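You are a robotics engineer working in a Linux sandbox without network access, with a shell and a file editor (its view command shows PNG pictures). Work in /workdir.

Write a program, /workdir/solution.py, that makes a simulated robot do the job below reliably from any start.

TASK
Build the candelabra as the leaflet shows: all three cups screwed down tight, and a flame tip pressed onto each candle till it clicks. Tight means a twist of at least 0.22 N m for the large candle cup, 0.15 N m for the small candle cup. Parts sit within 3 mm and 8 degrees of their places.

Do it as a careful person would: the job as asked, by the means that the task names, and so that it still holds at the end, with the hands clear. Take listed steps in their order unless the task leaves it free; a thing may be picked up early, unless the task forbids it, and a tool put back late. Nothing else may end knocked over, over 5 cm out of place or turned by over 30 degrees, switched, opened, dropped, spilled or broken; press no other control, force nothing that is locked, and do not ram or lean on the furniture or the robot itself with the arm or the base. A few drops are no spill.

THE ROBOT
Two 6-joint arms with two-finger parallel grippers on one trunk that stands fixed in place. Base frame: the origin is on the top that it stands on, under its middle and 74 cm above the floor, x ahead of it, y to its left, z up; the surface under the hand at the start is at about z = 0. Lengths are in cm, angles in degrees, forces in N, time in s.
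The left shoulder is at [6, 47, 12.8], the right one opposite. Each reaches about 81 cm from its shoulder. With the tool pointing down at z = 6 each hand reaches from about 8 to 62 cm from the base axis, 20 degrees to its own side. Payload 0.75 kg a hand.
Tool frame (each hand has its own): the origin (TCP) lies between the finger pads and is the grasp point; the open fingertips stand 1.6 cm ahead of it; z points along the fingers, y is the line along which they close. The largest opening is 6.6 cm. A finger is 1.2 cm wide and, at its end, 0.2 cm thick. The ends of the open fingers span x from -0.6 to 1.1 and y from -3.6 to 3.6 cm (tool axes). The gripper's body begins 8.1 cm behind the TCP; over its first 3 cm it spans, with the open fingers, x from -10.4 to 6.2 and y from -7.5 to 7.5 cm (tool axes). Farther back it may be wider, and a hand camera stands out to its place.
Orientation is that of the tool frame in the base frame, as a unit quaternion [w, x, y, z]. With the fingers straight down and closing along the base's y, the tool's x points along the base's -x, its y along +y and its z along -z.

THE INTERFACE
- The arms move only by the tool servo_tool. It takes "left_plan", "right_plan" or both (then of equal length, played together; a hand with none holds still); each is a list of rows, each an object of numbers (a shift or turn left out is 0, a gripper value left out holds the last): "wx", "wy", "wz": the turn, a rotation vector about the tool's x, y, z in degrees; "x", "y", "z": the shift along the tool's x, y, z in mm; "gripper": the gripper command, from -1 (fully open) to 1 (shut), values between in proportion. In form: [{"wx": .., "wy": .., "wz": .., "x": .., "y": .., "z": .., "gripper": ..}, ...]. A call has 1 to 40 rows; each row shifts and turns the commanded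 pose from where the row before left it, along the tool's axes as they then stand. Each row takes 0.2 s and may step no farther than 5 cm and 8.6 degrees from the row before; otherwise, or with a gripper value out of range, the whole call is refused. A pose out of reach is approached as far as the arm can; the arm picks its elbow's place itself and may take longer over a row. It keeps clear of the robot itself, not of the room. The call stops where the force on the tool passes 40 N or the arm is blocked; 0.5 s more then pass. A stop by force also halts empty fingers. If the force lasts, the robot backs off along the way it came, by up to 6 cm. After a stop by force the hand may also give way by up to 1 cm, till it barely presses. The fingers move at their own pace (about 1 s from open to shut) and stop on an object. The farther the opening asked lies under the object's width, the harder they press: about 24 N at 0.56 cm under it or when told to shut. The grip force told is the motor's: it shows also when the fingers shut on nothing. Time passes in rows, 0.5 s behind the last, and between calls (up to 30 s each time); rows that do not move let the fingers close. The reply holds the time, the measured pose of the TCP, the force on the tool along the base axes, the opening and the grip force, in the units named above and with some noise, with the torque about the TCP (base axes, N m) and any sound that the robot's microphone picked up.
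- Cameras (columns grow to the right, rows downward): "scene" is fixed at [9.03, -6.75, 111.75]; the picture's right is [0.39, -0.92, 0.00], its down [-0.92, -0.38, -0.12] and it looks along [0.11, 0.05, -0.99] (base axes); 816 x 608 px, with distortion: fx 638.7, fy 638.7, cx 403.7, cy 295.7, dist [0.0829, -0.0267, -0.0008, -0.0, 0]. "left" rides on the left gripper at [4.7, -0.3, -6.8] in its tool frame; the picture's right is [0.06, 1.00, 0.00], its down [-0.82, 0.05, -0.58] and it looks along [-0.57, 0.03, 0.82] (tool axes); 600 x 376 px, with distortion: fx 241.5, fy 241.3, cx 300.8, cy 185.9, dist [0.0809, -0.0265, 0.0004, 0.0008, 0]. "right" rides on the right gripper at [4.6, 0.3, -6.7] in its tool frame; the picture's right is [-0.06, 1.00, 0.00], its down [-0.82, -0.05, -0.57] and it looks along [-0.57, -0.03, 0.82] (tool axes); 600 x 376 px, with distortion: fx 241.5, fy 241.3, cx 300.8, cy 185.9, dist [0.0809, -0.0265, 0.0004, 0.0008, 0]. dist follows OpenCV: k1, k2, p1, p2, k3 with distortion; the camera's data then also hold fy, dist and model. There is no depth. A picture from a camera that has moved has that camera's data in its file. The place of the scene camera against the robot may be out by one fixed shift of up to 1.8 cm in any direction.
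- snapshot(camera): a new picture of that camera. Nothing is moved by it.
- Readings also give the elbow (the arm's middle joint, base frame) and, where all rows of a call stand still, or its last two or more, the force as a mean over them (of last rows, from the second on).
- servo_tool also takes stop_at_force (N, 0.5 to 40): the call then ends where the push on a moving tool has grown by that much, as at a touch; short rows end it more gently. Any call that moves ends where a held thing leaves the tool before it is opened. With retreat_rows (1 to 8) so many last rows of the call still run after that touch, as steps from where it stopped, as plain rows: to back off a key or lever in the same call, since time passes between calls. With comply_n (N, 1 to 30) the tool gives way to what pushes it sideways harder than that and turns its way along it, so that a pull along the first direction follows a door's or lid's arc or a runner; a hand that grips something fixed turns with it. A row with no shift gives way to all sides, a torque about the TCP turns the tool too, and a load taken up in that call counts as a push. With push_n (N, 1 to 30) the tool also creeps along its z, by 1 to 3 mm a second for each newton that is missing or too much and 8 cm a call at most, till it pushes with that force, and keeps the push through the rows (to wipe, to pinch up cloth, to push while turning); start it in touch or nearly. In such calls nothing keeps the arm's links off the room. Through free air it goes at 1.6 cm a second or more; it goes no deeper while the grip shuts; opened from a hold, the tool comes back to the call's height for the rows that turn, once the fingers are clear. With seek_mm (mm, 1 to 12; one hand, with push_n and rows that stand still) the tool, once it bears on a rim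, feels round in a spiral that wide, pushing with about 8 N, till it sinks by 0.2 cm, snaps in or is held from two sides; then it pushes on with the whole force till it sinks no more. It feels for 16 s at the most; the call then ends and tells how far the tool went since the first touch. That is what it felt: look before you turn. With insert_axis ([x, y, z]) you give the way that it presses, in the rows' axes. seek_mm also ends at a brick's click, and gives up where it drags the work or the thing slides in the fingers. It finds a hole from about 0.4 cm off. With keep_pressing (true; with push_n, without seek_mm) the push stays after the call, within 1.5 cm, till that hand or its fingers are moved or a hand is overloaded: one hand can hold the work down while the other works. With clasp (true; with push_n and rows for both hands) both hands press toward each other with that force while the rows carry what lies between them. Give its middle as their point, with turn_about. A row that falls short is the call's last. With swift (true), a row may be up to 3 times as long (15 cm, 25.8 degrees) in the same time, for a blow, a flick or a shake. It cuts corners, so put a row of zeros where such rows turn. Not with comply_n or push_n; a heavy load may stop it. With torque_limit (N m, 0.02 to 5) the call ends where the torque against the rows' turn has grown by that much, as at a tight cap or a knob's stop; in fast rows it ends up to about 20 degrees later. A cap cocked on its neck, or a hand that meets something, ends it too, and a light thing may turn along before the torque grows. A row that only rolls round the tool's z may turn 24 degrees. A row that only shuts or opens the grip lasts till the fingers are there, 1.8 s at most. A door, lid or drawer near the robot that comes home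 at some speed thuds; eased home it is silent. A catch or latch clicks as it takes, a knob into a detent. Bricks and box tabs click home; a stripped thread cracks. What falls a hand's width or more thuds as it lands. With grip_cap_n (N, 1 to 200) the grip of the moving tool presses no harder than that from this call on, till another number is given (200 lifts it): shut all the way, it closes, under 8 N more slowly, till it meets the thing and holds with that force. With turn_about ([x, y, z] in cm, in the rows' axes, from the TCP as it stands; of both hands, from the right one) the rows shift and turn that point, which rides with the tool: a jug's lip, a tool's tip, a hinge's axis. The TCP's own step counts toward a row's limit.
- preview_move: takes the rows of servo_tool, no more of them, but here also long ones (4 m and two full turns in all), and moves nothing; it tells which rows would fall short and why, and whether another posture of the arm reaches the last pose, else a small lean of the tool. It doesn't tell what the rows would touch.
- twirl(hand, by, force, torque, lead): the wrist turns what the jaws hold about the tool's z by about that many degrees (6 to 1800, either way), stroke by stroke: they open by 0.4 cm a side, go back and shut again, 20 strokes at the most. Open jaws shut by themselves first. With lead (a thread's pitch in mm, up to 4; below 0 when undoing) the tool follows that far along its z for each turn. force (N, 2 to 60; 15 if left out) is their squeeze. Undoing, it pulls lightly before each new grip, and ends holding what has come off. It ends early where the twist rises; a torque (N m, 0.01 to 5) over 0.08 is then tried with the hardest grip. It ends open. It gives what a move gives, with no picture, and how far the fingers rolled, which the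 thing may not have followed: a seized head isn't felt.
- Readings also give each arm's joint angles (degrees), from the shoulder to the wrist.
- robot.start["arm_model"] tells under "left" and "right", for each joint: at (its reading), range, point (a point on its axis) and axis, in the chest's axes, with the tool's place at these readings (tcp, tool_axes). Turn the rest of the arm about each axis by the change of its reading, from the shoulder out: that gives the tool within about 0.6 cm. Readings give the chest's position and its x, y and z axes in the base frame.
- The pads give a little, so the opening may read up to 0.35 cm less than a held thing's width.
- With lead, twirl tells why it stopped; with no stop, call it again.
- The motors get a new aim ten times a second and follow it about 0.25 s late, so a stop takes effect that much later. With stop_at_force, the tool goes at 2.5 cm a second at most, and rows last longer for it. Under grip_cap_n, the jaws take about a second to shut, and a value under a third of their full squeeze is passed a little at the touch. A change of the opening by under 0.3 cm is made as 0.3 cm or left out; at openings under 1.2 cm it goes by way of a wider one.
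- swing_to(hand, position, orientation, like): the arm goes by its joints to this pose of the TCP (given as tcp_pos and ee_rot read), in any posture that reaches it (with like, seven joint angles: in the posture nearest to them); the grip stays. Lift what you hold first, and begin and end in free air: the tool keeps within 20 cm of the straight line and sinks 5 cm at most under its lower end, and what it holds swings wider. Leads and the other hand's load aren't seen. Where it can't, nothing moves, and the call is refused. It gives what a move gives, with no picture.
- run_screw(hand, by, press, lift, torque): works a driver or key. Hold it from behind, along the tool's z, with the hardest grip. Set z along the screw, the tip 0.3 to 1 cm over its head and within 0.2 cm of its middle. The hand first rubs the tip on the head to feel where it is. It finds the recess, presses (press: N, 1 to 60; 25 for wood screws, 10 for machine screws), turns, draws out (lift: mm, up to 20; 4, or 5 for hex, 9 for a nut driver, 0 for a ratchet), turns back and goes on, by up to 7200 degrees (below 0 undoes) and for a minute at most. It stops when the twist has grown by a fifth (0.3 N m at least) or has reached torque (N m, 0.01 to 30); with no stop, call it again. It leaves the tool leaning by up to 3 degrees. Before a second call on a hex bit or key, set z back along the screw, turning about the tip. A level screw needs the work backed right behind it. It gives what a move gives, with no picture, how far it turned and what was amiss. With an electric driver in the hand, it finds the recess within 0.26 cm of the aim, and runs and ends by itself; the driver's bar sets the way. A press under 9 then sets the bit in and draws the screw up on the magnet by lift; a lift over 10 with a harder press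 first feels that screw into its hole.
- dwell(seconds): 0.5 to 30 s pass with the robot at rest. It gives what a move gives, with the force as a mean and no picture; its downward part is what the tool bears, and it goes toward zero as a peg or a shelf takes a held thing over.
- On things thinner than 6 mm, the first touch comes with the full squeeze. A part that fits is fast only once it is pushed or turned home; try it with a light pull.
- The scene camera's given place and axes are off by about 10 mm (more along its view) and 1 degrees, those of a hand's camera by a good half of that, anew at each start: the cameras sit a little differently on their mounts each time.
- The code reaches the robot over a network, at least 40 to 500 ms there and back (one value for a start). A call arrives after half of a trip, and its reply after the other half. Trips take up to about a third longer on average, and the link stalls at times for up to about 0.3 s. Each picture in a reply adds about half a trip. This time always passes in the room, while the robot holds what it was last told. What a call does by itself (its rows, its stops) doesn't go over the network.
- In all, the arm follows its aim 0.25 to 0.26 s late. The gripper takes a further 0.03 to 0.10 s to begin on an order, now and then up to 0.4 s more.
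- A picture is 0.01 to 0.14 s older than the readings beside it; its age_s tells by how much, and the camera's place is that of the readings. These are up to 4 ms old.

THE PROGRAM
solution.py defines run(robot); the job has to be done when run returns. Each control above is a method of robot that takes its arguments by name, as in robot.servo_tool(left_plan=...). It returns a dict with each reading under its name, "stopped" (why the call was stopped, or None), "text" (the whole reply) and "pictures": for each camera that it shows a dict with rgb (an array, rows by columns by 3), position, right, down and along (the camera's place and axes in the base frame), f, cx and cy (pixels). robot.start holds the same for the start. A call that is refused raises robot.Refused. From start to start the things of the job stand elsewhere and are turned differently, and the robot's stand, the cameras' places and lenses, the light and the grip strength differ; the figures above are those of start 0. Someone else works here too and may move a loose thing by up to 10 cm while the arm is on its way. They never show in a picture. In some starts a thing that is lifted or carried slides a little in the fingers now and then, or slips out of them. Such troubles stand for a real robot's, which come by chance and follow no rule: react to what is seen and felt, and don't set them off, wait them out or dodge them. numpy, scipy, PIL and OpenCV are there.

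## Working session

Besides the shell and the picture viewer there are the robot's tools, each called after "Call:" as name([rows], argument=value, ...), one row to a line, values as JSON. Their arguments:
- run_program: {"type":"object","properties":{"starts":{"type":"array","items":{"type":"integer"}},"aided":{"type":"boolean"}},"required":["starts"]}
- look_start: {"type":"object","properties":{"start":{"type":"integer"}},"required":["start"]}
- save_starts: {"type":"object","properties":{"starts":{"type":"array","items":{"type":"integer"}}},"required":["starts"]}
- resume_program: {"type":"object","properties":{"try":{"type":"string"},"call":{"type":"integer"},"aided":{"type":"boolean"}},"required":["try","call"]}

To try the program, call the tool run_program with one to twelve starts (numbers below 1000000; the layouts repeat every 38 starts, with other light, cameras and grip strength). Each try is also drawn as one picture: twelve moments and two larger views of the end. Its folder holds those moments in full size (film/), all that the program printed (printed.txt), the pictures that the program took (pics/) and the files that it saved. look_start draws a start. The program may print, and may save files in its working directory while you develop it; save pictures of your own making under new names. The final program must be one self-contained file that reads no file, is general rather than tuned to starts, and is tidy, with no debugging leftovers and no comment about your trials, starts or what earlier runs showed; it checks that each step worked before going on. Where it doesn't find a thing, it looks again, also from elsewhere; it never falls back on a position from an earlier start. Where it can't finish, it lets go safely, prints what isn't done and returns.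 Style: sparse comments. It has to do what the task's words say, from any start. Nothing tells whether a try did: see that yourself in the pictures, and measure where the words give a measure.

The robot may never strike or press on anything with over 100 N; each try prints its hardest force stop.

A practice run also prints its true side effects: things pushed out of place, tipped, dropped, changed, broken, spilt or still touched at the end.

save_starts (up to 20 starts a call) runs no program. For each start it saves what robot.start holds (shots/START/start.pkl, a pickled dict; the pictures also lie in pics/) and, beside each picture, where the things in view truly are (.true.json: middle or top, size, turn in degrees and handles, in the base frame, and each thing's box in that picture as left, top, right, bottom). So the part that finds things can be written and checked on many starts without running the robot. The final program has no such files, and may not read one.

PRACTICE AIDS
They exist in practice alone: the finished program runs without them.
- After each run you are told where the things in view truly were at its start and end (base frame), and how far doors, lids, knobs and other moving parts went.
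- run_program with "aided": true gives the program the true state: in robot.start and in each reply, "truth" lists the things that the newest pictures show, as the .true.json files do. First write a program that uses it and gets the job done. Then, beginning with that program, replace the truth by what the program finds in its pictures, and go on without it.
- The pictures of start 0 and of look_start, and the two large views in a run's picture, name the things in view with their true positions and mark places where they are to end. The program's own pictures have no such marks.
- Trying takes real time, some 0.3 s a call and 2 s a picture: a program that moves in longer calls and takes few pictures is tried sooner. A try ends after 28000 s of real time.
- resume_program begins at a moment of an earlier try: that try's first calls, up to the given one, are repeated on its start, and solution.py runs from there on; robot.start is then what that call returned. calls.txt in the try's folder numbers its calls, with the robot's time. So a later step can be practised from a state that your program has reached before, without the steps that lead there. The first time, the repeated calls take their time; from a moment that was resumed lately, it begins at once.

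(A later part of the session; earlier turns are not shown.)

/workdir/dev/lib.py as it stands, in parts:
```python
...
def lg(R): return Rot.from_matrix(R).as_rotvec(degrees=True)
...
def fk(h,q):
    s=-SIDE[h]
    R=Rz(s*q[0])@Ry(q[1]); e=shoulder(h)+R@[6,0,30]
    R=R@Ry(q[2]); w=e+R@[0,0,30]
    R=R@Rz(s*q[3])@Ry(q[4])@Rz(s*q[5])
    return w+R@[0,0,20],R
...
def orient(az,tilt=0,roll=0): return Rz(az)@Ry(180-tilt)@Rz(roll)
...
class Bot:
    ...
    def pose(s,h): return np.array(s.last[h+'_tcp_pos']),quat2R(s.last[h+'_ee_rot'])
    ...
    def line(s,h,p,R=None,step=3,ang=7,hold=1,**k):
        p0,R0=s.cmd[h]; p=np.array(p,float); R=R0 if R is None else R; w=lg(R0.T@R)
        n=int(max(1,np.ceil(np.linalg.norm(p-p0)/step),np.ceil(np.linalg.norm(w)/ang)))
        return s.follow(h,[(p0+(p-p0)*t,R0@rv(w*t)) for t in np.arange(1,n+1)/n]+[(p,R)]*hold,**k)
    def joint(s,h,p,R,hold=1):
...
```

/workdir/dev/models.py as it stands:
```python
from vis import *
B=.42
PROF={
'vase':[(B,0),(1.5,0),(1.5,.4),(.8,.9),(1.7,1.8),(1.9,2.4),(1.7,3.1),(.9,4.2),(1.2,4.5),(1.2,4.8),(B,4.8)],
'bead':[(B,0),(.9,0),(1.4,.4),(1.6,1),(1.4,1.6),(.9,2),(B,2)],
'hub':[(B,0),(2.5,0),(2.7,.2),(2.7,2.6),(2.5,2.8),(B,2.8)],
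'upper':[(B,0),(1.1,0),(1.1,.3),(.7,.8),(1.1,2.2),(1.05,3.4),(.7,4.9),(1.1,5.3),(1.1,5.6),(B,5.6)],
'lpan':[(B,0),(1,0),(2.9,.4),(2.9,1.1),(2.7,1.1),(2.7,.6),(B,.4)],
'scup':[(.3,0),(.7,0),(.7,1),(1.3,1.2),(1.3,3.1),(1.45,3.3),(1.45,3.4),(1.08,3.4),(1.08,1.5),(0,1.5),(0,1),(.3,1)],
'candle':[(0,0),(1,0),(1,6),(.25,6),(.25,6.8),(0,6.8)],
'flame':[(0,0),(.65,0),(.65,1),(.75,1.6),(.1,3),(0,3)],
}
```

View /workdir/v/a.png

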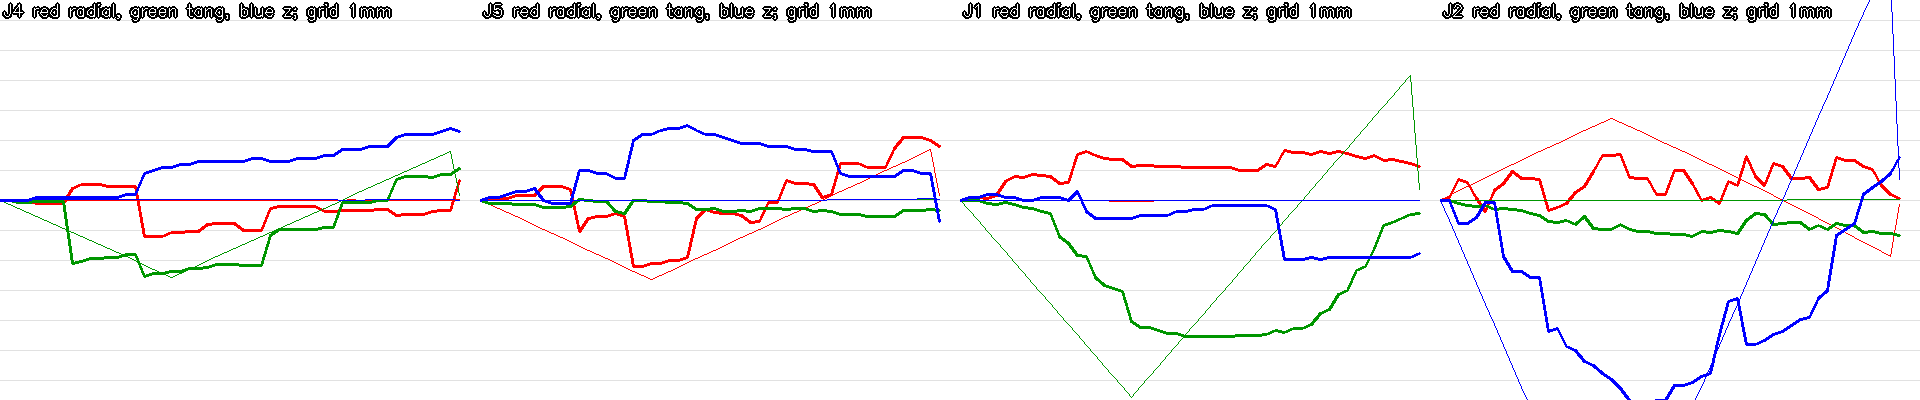

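```bash
cd /workdir/dev; cat > t4.py <<'EOF'
from lib import *; import glob
from scipy.optimize import least_squares
np.set_printoptions(precision=2,suppress=True,linewidth=200,sign=' ',floatmode='fixed')
D=pickle.load(open(glob.glob('../runs/009*/D.pkl')[0],'rb'))
def est(e):
    return least_squares(lambda q:np.r_[(q-e['q'])/.04,(fk('left',q)[0]-e['pose'][0]-[0,0,0])/.02,lg(fk('left',q)[1].T@e['pose'][1])/.04],e['q']).x
for j in (3,4):
    d=[e for e in D if e['tag']==j]; y0=est(d[0]); last=None
    for k,e in enumerate(d):
        if last is None or np.linalg.norm(e['pose'][0]-last)>.025: print(j,k,'u %.2f'%(e['u'][0][j]-d[0]['u'][0][j]),'y-u',est(e)-e['u'][0],'dy',est(e)-y0,'dt %.2f'%(e['t']-d[k-1]['t']))
        last=e['pose'][0]
EOF
python3 t4.py
```

```text
3 0 u 0.00 y-u [ 0.02  1.20  0.59 -0.05 -0.03 -0.00] dy [ 0.00  0.00  0.00  0.00  0.00  0.00] dt -43.40
3 8 u 0.32 y-u [ 0.03  1.17  0.59  0.20 -0.07  0.01] dy [ 0.01 -0.03  0.00  0.57 -0.04  0.01] dt 0.80
3 16 u 0.64 y-u [ 0.01  1.14  0.51  0.06  0.37  0.03] dy [-0.00 -0.06 -0.08  0.74  0.39  0.03] dt 0.80
3 30 u 0.32 y-u [-0.04  1.08  0.50  0.18  0.12 -0.02] dy [-0.05 -0.12 -0.09  0.55  0.15 -0.02] dt 0.80
3 38 u 0.00 y-u [-0.02  1.12  0.37  0.12  0.23 -0.00] dy [-0.04 -0.08 -0.22  0.17  0.25 -0.00] dt 0.80
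3 44 u -0.24 y-u [-0.02  1.13  0.28  0.08  0.34  0.03] dy [-0.03 -0.07 -0.31 -0.11  0.36  0.03] dt 0.80
3 51 u -0.04 y-u [-0.04  1.14  0.20 -0.13  0.04  0.01] dy [-0.06 -0.06 -0.39 -0.12  0.07  0.01] dt 0.90
4 0 u 0.00 y-u [-0.03  1.25  0.37 -0.02  0.25  0.02] dy [ 0.00  0.00  0.00  0.00  0.00  0.00] dt -43.60
4 7 u 0.28 y-u [-0.02  1.23  0.38  0.01 -0.22  0.03] dy [ 0.01 -0.01  0.01  0.04 -0.19  0.01] dt 0.90
4 11 u 0.44 y-u [-0.04  1.24  0.20 -0.01  0.18  0.02] dy [-0.01 -0.00 -0.16  0.02  0.37 -0.00] dt 1.10
4 12 u 0.48 y-u [-0.03  1.24  0.20 -0.04  0.03  0.02] dy [ 0.01 -0.00 -0.17 -0.02  0.25  0.00] dt 0.80
4 15 u 0.60 y-u [-0.00  1.22  0.28 -0.02 -0.22  0.03] dy [ 0.03 -0.02 -0.09  0.01  0.12  0.01] dt 0.90
4 17 u 0.68 y-u [-0.04  1.25 -0.00  0.01  0.42  0.02] dy [-0.01  0.00 -0.37  0.04  0.85 -0.00] dt 0.90
4 24 u 0.56 y-u [-0.01  1.25 -0.10 -0.02  0.14  0.03] dy [ 0.02  0.01 -0.47  0.01  0.44  0.01] dt 0.80
4 25 u 0.52 y-u [-0.01  1.27 -0.11 -0.02  0.16  0.03] dy [ 0.02  0.03 -0.48  0.01  0.42  0.01] dt 0.90
4 32 u 0.24 y-u [-0.02  1.25 -0.00 -0.00  0.25  0.03] dy [ 0.02  0.01 -0.37  0.02  0.24  0.01] dt 0.80
4 34 u 0.16 y-u [-0.01  1.25 -0.01 -0.02  0.11  0.03] dy [ 0.02  0.01 -0.38  0.00  0.02  0.01] dt 0.80
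4 38 u 0.00 y-u [-0.00  1.26  0.01 -0.04  0.38  0.03] dy [ 0.03  0.01 -0.36 -0.01  0.12  0.01] dt 0.80
4 40 u -0.08 y-u [-0.00  1.24  0.21 -0.00  0.00  0.04] dy [ 0.03 -0.01 -0.16  0.02 -0.33  0.02] dt 0.80
4 46 u -0.32 y-u [ 0.01  1.24  0.20 -0.04  0.12  0.04] dy [ 0.05 -0.00 -0.16 -0.01 -0.46  0.02] dt 0.80
4 47 u -0.36 y-u [-0.01  1.23  0.20 -0.02  0.06  0.03] dy [ 0.03 -0.01 -0.17  0.00 -0.55  0.01] dt 0.90
4 51 u -0.04 y-u [-0.00  1.17  0.61 -0.04 -0.48  0.03] dy [ 0.03 -0.08  0.24 -0.01 -0.77  0.01] dt 0.90
```

```bash
cd /workdir
cat > solution.py <<'EOF'
import sys,time; sys.path.insert(0,'/workdir/dev')
from models import *
np.set_printoptions(precision=2,suppress=True,linewidth=220)
def run(robot):
    b=Bot(robot); D=[]
    b.joint('right',[30,-30,24],orient(30))
    h='left'
    for P,tilt in (([21,0,23.],0),([21,12,23.],0),([21,0,23.],20)):
      P=np.array(P); R=orient(0) if not tilt else orient(-60,tilt)
      for mode in ('one','three','cart','saf'):
        b.joint(h,P+[0,0,2.5],R); b.line(h,P+[0,0,1.5],R)
        E=[]
        for k in range(14):
            e=P-b.pose(h)[0]; p,Rc=b.cmd[h]; u=ik(h,p-[0,0,.25],Rc); e[2]=0
            J=np.column_stack([(fk(h,u+d*.01)[0]-fk(h,u)[0])*100 for d in np.eye(6)[3:5]])[:2]
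            g=1 if k<2 else .6
            if mode=='cart': b.line(h,p-[0,0,.25]+g*e,Rc,hold=0)
            else:
                u[3:5]+=g*np.linalg.solve(J,e[:2]); p1,R1=fk(h,u)
                if mode=='saf': b.line(h,p1,R1,hold=0,stop_at_force=30)
                else: b.line(h,p1,R1,hold=0,step=3 if mode=='one' else .07)
            E.append(Rz(72)@(b.pose(h)[0]-P))
        E=np.array(E); print(P,tilt,mode,'rms',np.sqrt((E[3:,:2]**2).mean(0)),'max',abs(E[3:,:2]).max(0),'dz',np.diff(E[2:,2]).mean().round(2),np.diff(E[2:,2]).std().round(2),'rot',lg(R.T@b.pose(h)[1]))
EOF
```

```text
(no output)
```

Call:
run_program(starts=[2], aided=true)

```text
start 2: the program ran to its end; ended at 201 s after 193 calls; force stops 0; side effects: none; picture: runs/010_start2/film.png
truly, at the start (base frame, cm): candelabra foot middle [14.8, -7.6, 9.9], turned -176.0 degrees; vase column middle [27.0, -11.8, 2.4], turned 134.0 degrees; column bead middle [38.4, -9.0, 1.0], turned 131.0 degrees; arm hub middle [10.4, 22.7, 1.4], turned -119.0 degrees; upper column middle [20.9, -44.5, 2.8], turned 85.0 degrees; large drip pan middle [35.1, -36.0, 2.6], turned -90.0 degrees; candle arm middle [43.6, 27.7, 0.7], turned -165.0 degrees; small drip pan middle [35.1, -44.5, 2.6], turned -90.0 degrees; candle arm middle [21.9, 17.2, 0.7], turned 175.0 degrees; small drip pan middle [35.1, -27.5, 2.6], turned -90.0 degrees; battery candle middle [38.6, -16.0, 3.4], turned 138.0 degrees; battery candle middle [25.0, -38.3, 3.4], turned -30.0 degrees; battery candle middle [43.9, -12.8, 3.4], turned 167.0 degrees; large candle cup middle [53.5, 16.0, 1.7], turned 145.0 degrees; small candle cup middle [28.0, -20.5, 1.7], turned 47.0 degrees; small candle cup middle [52.3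, -49.9, 1.7], turned 146.0 degrees
truly, at the end (base frame, cm): candelabra foot middle [14.8, -7.6, 9.9], turned -176.0 degrees; vase column middle [27.0, -11.8, 2.4], turned 134.0 degrees; column bead middle [38.4, -9.0, 1.0], turned 131.0 degrees; arm hub middle [10.4, 22.7, 1.4], turned -119.0 degrees; upper column middle [20.9, -44.5, 2.8], turned 85.0 degrees; large drip pan middle [35.1, -36.0, 2.6], turned -90.0 degrees; candle arm middle [43.6, 27.7, 0.7], turned -165.0 degrees; small drip pan middle [35.1, -44.5, 2.6], turned -90.0 degrees; small drip pan middle [35.1, -27.5, 2.6], turned -90.0 degrees; battery candle middle [38.6, -16.0, 3.4], turned 138.0 degrees; battery candle middle [25.0, -38.3, 3.4], turned -30.0 degrees; battery candle middle [43.9, -12.8, 3.4], turned 167.0 degrees; large candle cup middle [53.5, 16.0, 1.7], turned 145.0 degrees; small candle cup middle [28.0, -20.5, 1.7], turned 47.0 degrees; small candle cup middle [52.3, -49.9, 1.7], turned 146.0 degrees; flame tip middle [35.1, 21.8, 3.7], turned -92.0 degrees
[21.  0. 23.] 0 one rms [0.04 0.01] max [0.07 0.03] dz -0.26 0.12 rot [-1.26 -0.11  0.23]
[21.  0. 23.] 0 three rms [0.04 0.01] max [0.09 0.02] dz -0.26 0.06 rot [-1.26 -0.11  0.23]
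[21.  0. 23.] 0 cart rms [0.04 0.01] max [0.08 0.03] dz -0.25 0.04 rot [-0.8  -0.34  0.23]
[21.  0. 23.] 0 saf rms [0.03 0.04] max [0.08 0.08] dz -0.25 0.09 rot [-1.15 -0.11  0.23]
[21. 12. 23.] 0 one rms [0.04 0.02] max [0.08 0.03] dz -0.22 0.09 rot [-0.34 -0.92  0.34]
[21. 12. 23.] 0 three rms [0.02 0.02] max [0.03 0.03] dz -0.22 0.07 rot [-0.11 -0.8   0.23]
[21. 12. 23.] 0 cart rms [0.03 0.06] max [0.05 0.1 ] dz -0.26 0.08 rot [ 0.23 -0.57  0.34]
[21. 12. 23.] 0 saf rms [0.02 0.01] max [0.04 0.01] dz -0.26 0.06 rot [ 0.46 -0.34  0.23]
[21.  0. 23.] 20 one rms [0.04 0.08] max [0.08 0.17] dz -0.27 0.12 rot [-0.32 -0.26  0.43]
[21.  0. 23.] 20 three rms [0.04 0.04] max [0.08 0.05] dz -0.27 0.09 rot [-0.29 -0.26  0.58]
[21.  0. 23.] 20 cart rms [0.03 0.06] max [0.07 0.08] dz -0.29 0.1 rot [-0.2  -0.15  0.77]
[21.  0. 23.] 20 saf rms [0.03 0.05] max [0.06 0.09] dz -0.28 0.07 rot [-0.26 -0.16  0.42]
```

```bash
cd /workdir; ls; ls dev runs v | head -120; cat dev/lib.py
```

```text
dev
pics
runs
shots
solution.py
start0
v
dev:
__pycache__
lib.py
models.py
sheet.py
t1.py
t2.py
t3.py
t4.py
t5.py
vis.py

runs:
002_start1
004_start1
005_start1
006_start1
006_start115
006_start39
006_start77
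007_start2
008_start14
008_start2
009_start2
010_start2

v:
a.png
b.png
c.png
import numpy as np, pickle, cv2
from scipy.spatial.transform import Rotation as Rot
SIDE={'left':1,'right':-1}
LO=np.array([-175,-104,2,-175,-105,-175.]); HI=np.array([175,70,178,175,126,175.])
def Rz(a):
    a=np.radians(a);c,s=np.cos(a),np.sin(a);return np.array([[c,-s,0],[s,c,0],[0,0,1]])
def Ry(a):
    a=np.radians(a);c,s=np.cos(a),np.sin(a);return np.array([[c,0,s],[0,1,0],[-s,0,c]])
def Rx(a):
    a=np.radians(a);c,s=np.cos(a),np.sin(a);return np.array([[1,0,0],[0,c,-s],[0,s,c]])
def rv(v): return Rot.from_rotvec(v,degrees=True).as_matrix()
def lg(R): return Rot.from_matrix(R).as_rotvec(degrees=True)
def shoulder(h): return np.array([6,47.*SIDE[h],12.8])
def fk(h,q):
    s=-SIDE[h]
    R=Rz(s*q[0])@Ry(q[1]); e=shoulder(h)+R@[6,0,30]
    R=R@Ry(q[2]); w=e+R@[0,0,30]
    R=R@Rz(s*q[3])@Ry(q[4])@Rz(s*q[5])
    return w+R@[0,0,20],R
def wrap(a): return (a+180)%360-180
def ik(h,p,R,flip=False):
    s=-SIDE[h]; w=p-20*R[:,2]-shoulder(h)
    a=np.degrees(np.arctan2(w[1],w[0])); r=np.hypot(w[0],w[1]); d=np.linalg.norm(w); L=np.hypot(6,30)
    c=(d*d-L*L-900)/(60*L)
    if abs(c)>1: return None
    b=np.arccos(c); u=np.arctan2(r,w[2])-np.arctan2(30*np.sin(b),L+30*np.cos(b))
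    q2=np.degrees(u-np.arctan2(6,30)); q3=np.degrees(b+np.arctan2(6,30))
    M=(Rz(a)@Ry(q2+q3)).T@R
    q5=np.degrees(np.arccos(np.clip(M[2,2],-1,1))); q4=np.degrees(np.arctan2(M[1,2],M[0,2])); q6=np.degrees(np.arctan2(M[2,1],-M[2,0]))
    if flip: q4,q5,q6=wrap(q4+180),-q5,wrap(q6+180)
    return np.array([s*a,q2,q3,s*q4,q5,s*q6])
def ok(q,m=2): return q is not None and np.all(q>LO+m) and np.all(q<HI-m)
def orient(az,tilt=0,roll=0): return Rz(az)@Ry(180-tilt)@Rz(roll)
def quat2R(q): return Rot.from_quat([q[1],q[2],q[3],q[0]]).as_matrix()
CAMP={'left':np.array([4.7,-.3,-6.8]),'right':np.array([4.6,.3,-6.7])}
class Bot:
    def __init__(s,robot):
        s.r=robot; s.last=robot.start; s.cmd={h:s.pose(h) for h in SIDE}; s.log=[]; s.truth=robot.start.get('truth')
    def pose(s,h): return np.array(s.last[h+'_tcp_pos']),quat2R(s.last[h+'_ee_rot'])
    def q(s,h): return np.delete(np.array(s.last[h+'_joint angles']),2)
    def call(s,name,**k):
        r=getattr(s.r,name)(**k)
        if 'left_tcp_pos' in r: s.last=r
        if r.get('truth'): s.truth=r['truth']
        if r['stopped']: print('STOP',name,r['stopped'])
        if 'sound' in r: print('SOUND',r['sound'])
        return r
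    def rows(s,h,poses):
        p,R=s.cmd[h]; out=[]
        for p1,R1 in poses:
            d=R.T@(p1-p)*10; w=lg(R.T@R1)
            out.append(dict(zip(('x','y','z','wx','wy','wz'),map(float,(*d,*w))))); p,R=p1,R1
        return out
    def follow(s,h,poses,**k):
        for i in range(0,len(poses),40):
            c=poses[i:i+40]
            r=s.call('servo_tool',**{h+'_plan':s.rows(h,c)},**k); s.cmd[h]=c[-1]
            if r['stopped']: s.cmd[h]=s.pose(h); return r
        return r
    def line(s,h,p,R=None,step=3,ang=7,hold=1,**k):
        p0,R0=s.cmd[h]; p=np.array(p,float); R=R0 if R is None else R; w=lg(R0.T@R)
        n=int(max(1,np.ceil(np.linalg.norm(p-p0)/step),np.ceil(np.linalg.norm(w)/ang)))
        return s.follow(h,[(p0+(p-p0)*t,R0@rv(w*t)) for t in np.arange(1,n+1)/n]+[(p,R)]*hold,**k)
    def joint(s,h,p,R,hold=1):
        q0=ik(h,*s.cmd[h]); q1=ik(h,np.array(p,float),R)
        assert ok(q1),(p,q1)
        n=1
        while True:
            P=[fk(h,q0+(q1-q0)*t) for t in np.arange(0,n+1)/n]
            if all(np.linalg.norm(a[0]-b[0])<4 and np.linalg.norm(lg(a[1].T@b[1]))<8 for a,b in zip(P,P[1:])): break
            n+=1
        return s.follow(h,P[1:]+[P[-1]]*hold)
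    def grip(s,h,w,n=2,**k):
        return s.call('servo_tool',**{h+'_plan':[{'gripper':float(np.clip(1-2*w/6.6,-1,1))}]+[{}]*n},**k)
    def snap(s,c,tag=''):
        r=s.call('snapshot',camera=c); p=r['pictures'][c]
        s.log.append(dict(cam=c,tag=tag,pic=p,state={k:v for k,v in s.last.items() if k not in('pictures','text')},truth=r.get('truth'),cmd=dict(s.cmd)))
        return p
    def save(s): pickle.dump(s.log,open('log.pkl','wb'))
    def thing(s,n,i=0): return [t for t in s.truth if t['name']==n][i]
    def view(s,h,target,az,tilt,dist,up=15):
        R=orient(az,tilt); d=R@Ry(-35+up)@[0,0,1]
        return np.array(target)-d*dist-R@CAMP[h],R
```

```bash
cd /workdir; cat dev/vis.py; cat dev/models.py; cat dev/sheet.py; cat solution.py
```

```text
import numpy as np, cv2
from lib import *
def unit(v): return v/np.maximum(np.linalg.norm(v,axis=-1,keepdims=True),1e-12)
class View:
    def __init__(s,pic):
        s.rgb=pic['rgb']; s.p=np.array(pic['position'],float)
        u,_,vt=np.linalg.svd(np.column_stack([pic['right'],pic['down'],pic['along']])); s.R=u@vt
        s.f=np.array([pic['f'],pic.get('fy',pic['f'])]); s.c=np.array([pic['cx'],pic['cy']]); s.d=np.array(pic.get('dist',np.zeros(5)),float)
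        s.img=cv2.GaussianBlur(s.rgb.astype(np.float32),(0,0),0.6)
    def project(s,P):
        Q=(P-s.p)@s.R; z=np.maximum(Q[...,2],1e-3); x,y=Q[...,0]/z,Q[...,1]/z
        r2=np.minimum(x*x+y*y,2.6); k1,k2,p1,p2,k3=s.d; k=1+r2*(k1+r2*(k2+r2*k3))
        return np.stack([x*k+2*p1*x*y+p2*(r2+2*x*x),y*k+p1*(r2+2*y*y)+2*p2*x*y],-1)*s.f+s.c
    def ray(s,uv):
        K=np.array([[s.f[0],0,s.c[0]],[0,s.f[1],s.c[1]],[0,0,1]])
        uv=np.asarray(uv,float)
        n=cv2.undistortPointsIter(uv.reshape(-1,1,2),K,s.d,None,None,(3,20,1e-7)).reshape(uv.shape)
        return unit(np.concatenate([n,np.ones(uv.shape[:-1]+(1,))],-1))@s.R.T
    def sample(s,uv):
        uv=uv.astype(np.float32)
        return cv2.remap(s.img,uv[...,0],uv[...,1],cv2.INTER_CUBIC,borderMode=cv2.BORDER_REPLICATE)
class Lathe:
    def __init__(s,prof,at=(0,0,0)):
        s.prof=np.array(prof,float); s.at=np.array(at,float)
        s.z0=s.prof[:,1].min()-.1; s.size=np.array([s.prof[:,0].max()+.1,s.prof[:,1].max()+.1-s.z0])
        s.mask=np.zeros((int(s.size[1]*100)+2,int(s.size[0]*100)+2),np.uint8)
        cv2.fillPoly(s.mask,[np.round((s.prof-[0,s.z0])*1600).astype(np.int32)],1,shift=4)
        s.mask=cv2.erode(s.mask,np.ones((5,5),np.uint8))
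    def inside(s,P):
        P=P-s.at
        i=np.clip(((P[...,2]-s.z0)*100+.5).astype(int),0,len(s.mask)-1); j=np.minimum((np.hypot(P[...,0],P[...,1])*100+.5).astype(int),s.mask.shape[1]-1)
        return s.mask[i,j]>0
    def edges(s,eye,step):
        eye=eye-s.at; A=s.prof; B=np.roll(A,-1,0); T=unit(B-A); N=np.column_stack([T[:,1],-T[:,0]])
        rho,phi=np.hypot(eye[0],eye[1]),np.arctan2(eye[1],eye[0]); out=[]
        for i,(a,b,t,n) in enumerate(zip(A,B,T,N)):
            m=N[i-1]; turn=m[0]*n[1]-m[1]*n[0]
            if a[0]>.01:
                th=np.linspace(0,2*np.pi,max(12,int(2*np.pi*a[0]/step)),endpoint=False); c,sn=np.cos(th),np.sin(th)
                g=rho*np.cos(th-phi)-a[0]; f0=m[0]*g+m[1]*(eye[2]-a[1])>0; f1=n[0]*g+n[1]*(eye[2]-a[1])>0
                rim=(f0!=f1)&(turn>0); k=rim|(f0&f1&(m@n<.8)); o=unit(m+n)
                out.append(np.column_stack([a[0]*c,a[0]*sn,0*c+a[1],-sn,c,0*c,o[0]*c,o[0]*sn,0*c+o[1],rim,0*c+i])[k])
            if n[0]>.01 and max(a[0],b[0])>.01:
                c=(n[0]*a[0]-n[1]*(eye[2]-a[1]))/(n[0]*max(rho,1e-6))
                if abs(c)<1:
                    k=max(1,int(np.linalg.norm(b-a)/step)); u=(np.arange(k)+.5)/k; q=a+(b-a)*u[:,None]
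                    for th in (phi+np.arccos(c),phi-np.arccos(c)):
                        c_,sn=np.cos(th),np.sin(th)
                        out.append(np.column_stack([q[:,0]*c_,q[:,0]*sn,q[:,1],np.tile([t[0]*c_,t[0]*sn,t[1],n[0]*c_,n[0]*sn,n[1],1],(k,1)),i+u]))
        E=np.vstack(out); E[:,:3]+=s.at; return E
def visible(model,E,eye,reach=8):
    d=unit(eye-E[:,:3]); t=np.r_[np.arange(.06,1,.06),np.arange(1,reach,.12)]
    return E[~model.inside(E[:,None,:3]+d[:,None]*t[:,None]).any(1)]
def outline(view,model,p,R,px=2.5):
    eye=(view.p-p)@R; step=px*np.linalg.norm(eye)/view.f[0]
    E=visible(model,model.edges(eye,step),eye)
    P=E[:,:3]@R.T+p; uv=view.project(P); t=unit(view.project(P+E[:,3:6]@R.T*.01)-uv); n=np.column_stack([t[:,1],-t[:,0]])
    n*=np.where(np.sum(n*(view.project(P+E[:,6:9]@R.T*.01)-uv),1)<0,-1,1)[:,None]
    h,w=view.rgb.shape[:2]; k=(uv[:,0]>2)&(uv[:,0]<w-3)&(uv[:,1]>2)&(uv[:,1]<h-3)&((P-view.p)@view.R[:,2]>1)
    return P[k],uv[k],n[k],E[k]
def measure(view,uv,n,reach):
    t=np.arange(-reach-1,reach+1.01,.5)
    S=view.sample(uv[:,None]+n[:,None]*t[:,None])
    G=np.linalg.norm((S[:,2:]-S[:,:-2])*[.7,.8,1.3],axis=2); t=t[1:-1]
    pk=np.zeros_like(G); pk[:,1:-1]=(G[:,1:-1]>=G[:,2:])&(G[:,1:-1]>G[:,:-2])
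    sc=pk*np.minimum(G,30)*np.exp(-.5*(t/reach*1.5)**2); j=np.clip(sc.argmax(1),1,len(t)-2); i=np.arange(len(j))
    a,b,c=G[i,j-1],G[i,j],G[i,j+1]
    return t[j]+.25*(a-c)/np.minimum(a-2*b+c,-1e-6)*pk[i,j],np.clip((b-3)/10,0,1)*pk[i,j]
def grad(view,P,n):
    uv=view.project(P); return np.column_stack([np.sum(n*(view.project(P+e*.01)-uv),1)*100 for e in np.eye(3)])
def fit(view,model,p,R,sched=(10,8,6,4,3,2,2,1.5,1.5),sp=3,sr=5,pivot=(0,0,0)):
    p=np.array(p,float); p0,R0=p.copy(),R
    W=np.diag(1/np.r_[np.ones(3)*sp,np.radians(np.ones(3)*sr)]**2)
    for reach in sched:
        P,uv,n,E=outline(view,model,p,R); r,w=measure(view,uv,n,reach); g=grad(view,P,n)
        J=np.hstack([g,np.cross(P-p,g)]); d=np.zeros(6); prior=np.r_[p0-p,np.radians(lg(R0@R.T))]
        for k in range(4):
            u=w/(1+((r-J@d)/(reach*.3))**2)**(1 if k else 0.5)/(reach*.6)**2
            H=J.T@(J*u[:,None])+W; d=np.linalg.solve(H,J.T@(u*r)+W@prior)
        p=p+d[:3]; R=rv(np.degrees(d[3:]))@R
    return p,R,np.mean(w*(abs(r-J@d)<.7)),np.linalg.inv(H)
def draw(view,items,k=5,box=None,pad=15):
    U=[outline(view,m,p,R)[1] for m,p,R in items]; A=np.vstack(U); h,w=view.rgb.shape[:2]
    x0,y0,x1,y1=box or (int(max(0,A[:,0].min()-pad)),int(max(0,A[:,1].min()-pad)),int(min(w,A[:,0].max()+pad)),int(min(h,A[:,1].max()+pad)))
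    im=cv2.resize(view.rgb[y0:y1,x0:x1,::-1],None,fx=k,fy=k,interpolation=cv2.INTER_CUBIC)
    for u,c in zip(U,[(255,0,0),(0,255,0),(255,0,255),(255,255,0),(0,0,255)]*9):
        for x,y in ((u-[x0,y0]+.5)*k-.5): cv2.circle(im,(int(round(x)),int(round(y))),1 if k>2 else 0,c,-1)
    return im
from vis import *
B=.42
PROF={
'vase':[(B,0),(1.5,0),(1.5,.4),(.8,.9),(1.7,1.8),(1.9,2.4),(1.7,3.1),(.9,4.2),(1.2,4.5),(1.2,4.8),(B,4.8)],
'bead':[(B,0),(.9,0),(1.4,.4),(1.6,1),(1.4,1.6),(.9,2),(B,2)],
'hub':[(B,0),(2.5,0),(2.7,.2),(2.7,2.6),(2.5,2.8),(B,2.8)],
'upper':[(B,0),(1.1,0),(1.1,.3),(.7,.8),(1.1,2.2),(1.05,3.4),(.7,4.9),(1.1,5.3),(1.1,5.6),(B,5.6)],
'lpan':[(B,0),(1,0),(2.9,.4),(2.9,1.1),(2.7,1.1),(2.7,.6),(B,.4)],
'scup':[(.3,0),(.7,0),(.7,1),(1.3,1.2),(1.3,3.1),(1.45,3.3),(1.45,3.4),(1.08,3.4),(1.08,1.5),(0,1.5),(0,1),(.3,1)],
'candle':[(0,0),(1,0),(1,6),(.25,6),(.25,6.8),(0,6.8)],
'flame':[(0,0),(.65,0),(.65,1),(.75,1.6),(.1,3),(0,3)],
}
import sys,pickle,cv2,numpy as np
def sheet(ims,cols,out='/workdir/v/a.png'):
    h=max(i.shape[0] for i in ims);w=max(i.shape[1] for i in ims)
    ims=[cv2.copyMakeBorder(i,0,h-i.shape[0],0,w-i.shape[1],0) for i in ims]
    ims=ims+[np.zeros_like(ims[0])]*(-len(ims)%cols)
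    cv2.imwrite(out,np.vstack([np.hstack(ims[i:i+cols]) for i in range(0,len(ims),cols)]))
def lab(im,t):
    im=np.ascontiguousarray(im); cv2.putText(im,str(t),(3,16),0,0.55,(0,0,0),3); cv2.putText(im,str(t),(3,16),0,0.55,(255,255,255),1); return im
import sys,time; sys.path.insert(0,'/workdir/dev')
from models import *
np.set_printoptions(precision=2,suppress=True,linewidth=220)
def run(robot):
    b=Bot(robot); D=[]
    b.joint('right',[30,-30,24],orient(30))
    h='left'
    for P,tilt in (([21,0,23.],0),([21,12,23.],0),([21,0,23.],20)):
      P=np.array(P); R=orient(0) if not tilt else orient(-60,tilt)
      for mode in ('one','three','cart','saf'):
        b.joint(h,P+[0,0,2.5],R); b.line(h,P+[0,0,1.5],R)
        E=[]
        for k in range(14):
            e=P-b.pose(h)[0]; p,Rc=b.cmd[h]; u=ik(h,p-[0,0,.25],Rc); e[2]=0
            J=np.column_stack([(fk(h,u+d*.01)[0]-fk(h,u)[0])*100 for d in np.eye(6)[3:5]])[:2]
            g=1 if k<2 else .6
            if mode=='cart': b.line(h,p-[0,0,.25]+g*e,Rc,hold=0)
            else:
                u[3:5]+=g*np.linalg.solve(J,e[:2]); p1,R1=fk(h,u)
                if mode=='saf': b.line(h,p1,R1,hold=0,stop_at_force=30)
                else: b.line(h,p1,R1,hold=0,step=3 if mode=='one' else .07)
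            E.append(Rz(72)@(b.pose(h)[0]-P))
        E=np.array(E); print(P,tilt,mode,'rms',np.sqrt((E[3:,:2]**2).mean(0)),'max',abs(E[3:,:2]).max(0),'dz',np.diff(E[2:,2]).mean().round(2),np.diff(E[2:,2]).std().round(2),'rot',lg(R.T@b.pose(h)[1]))
```

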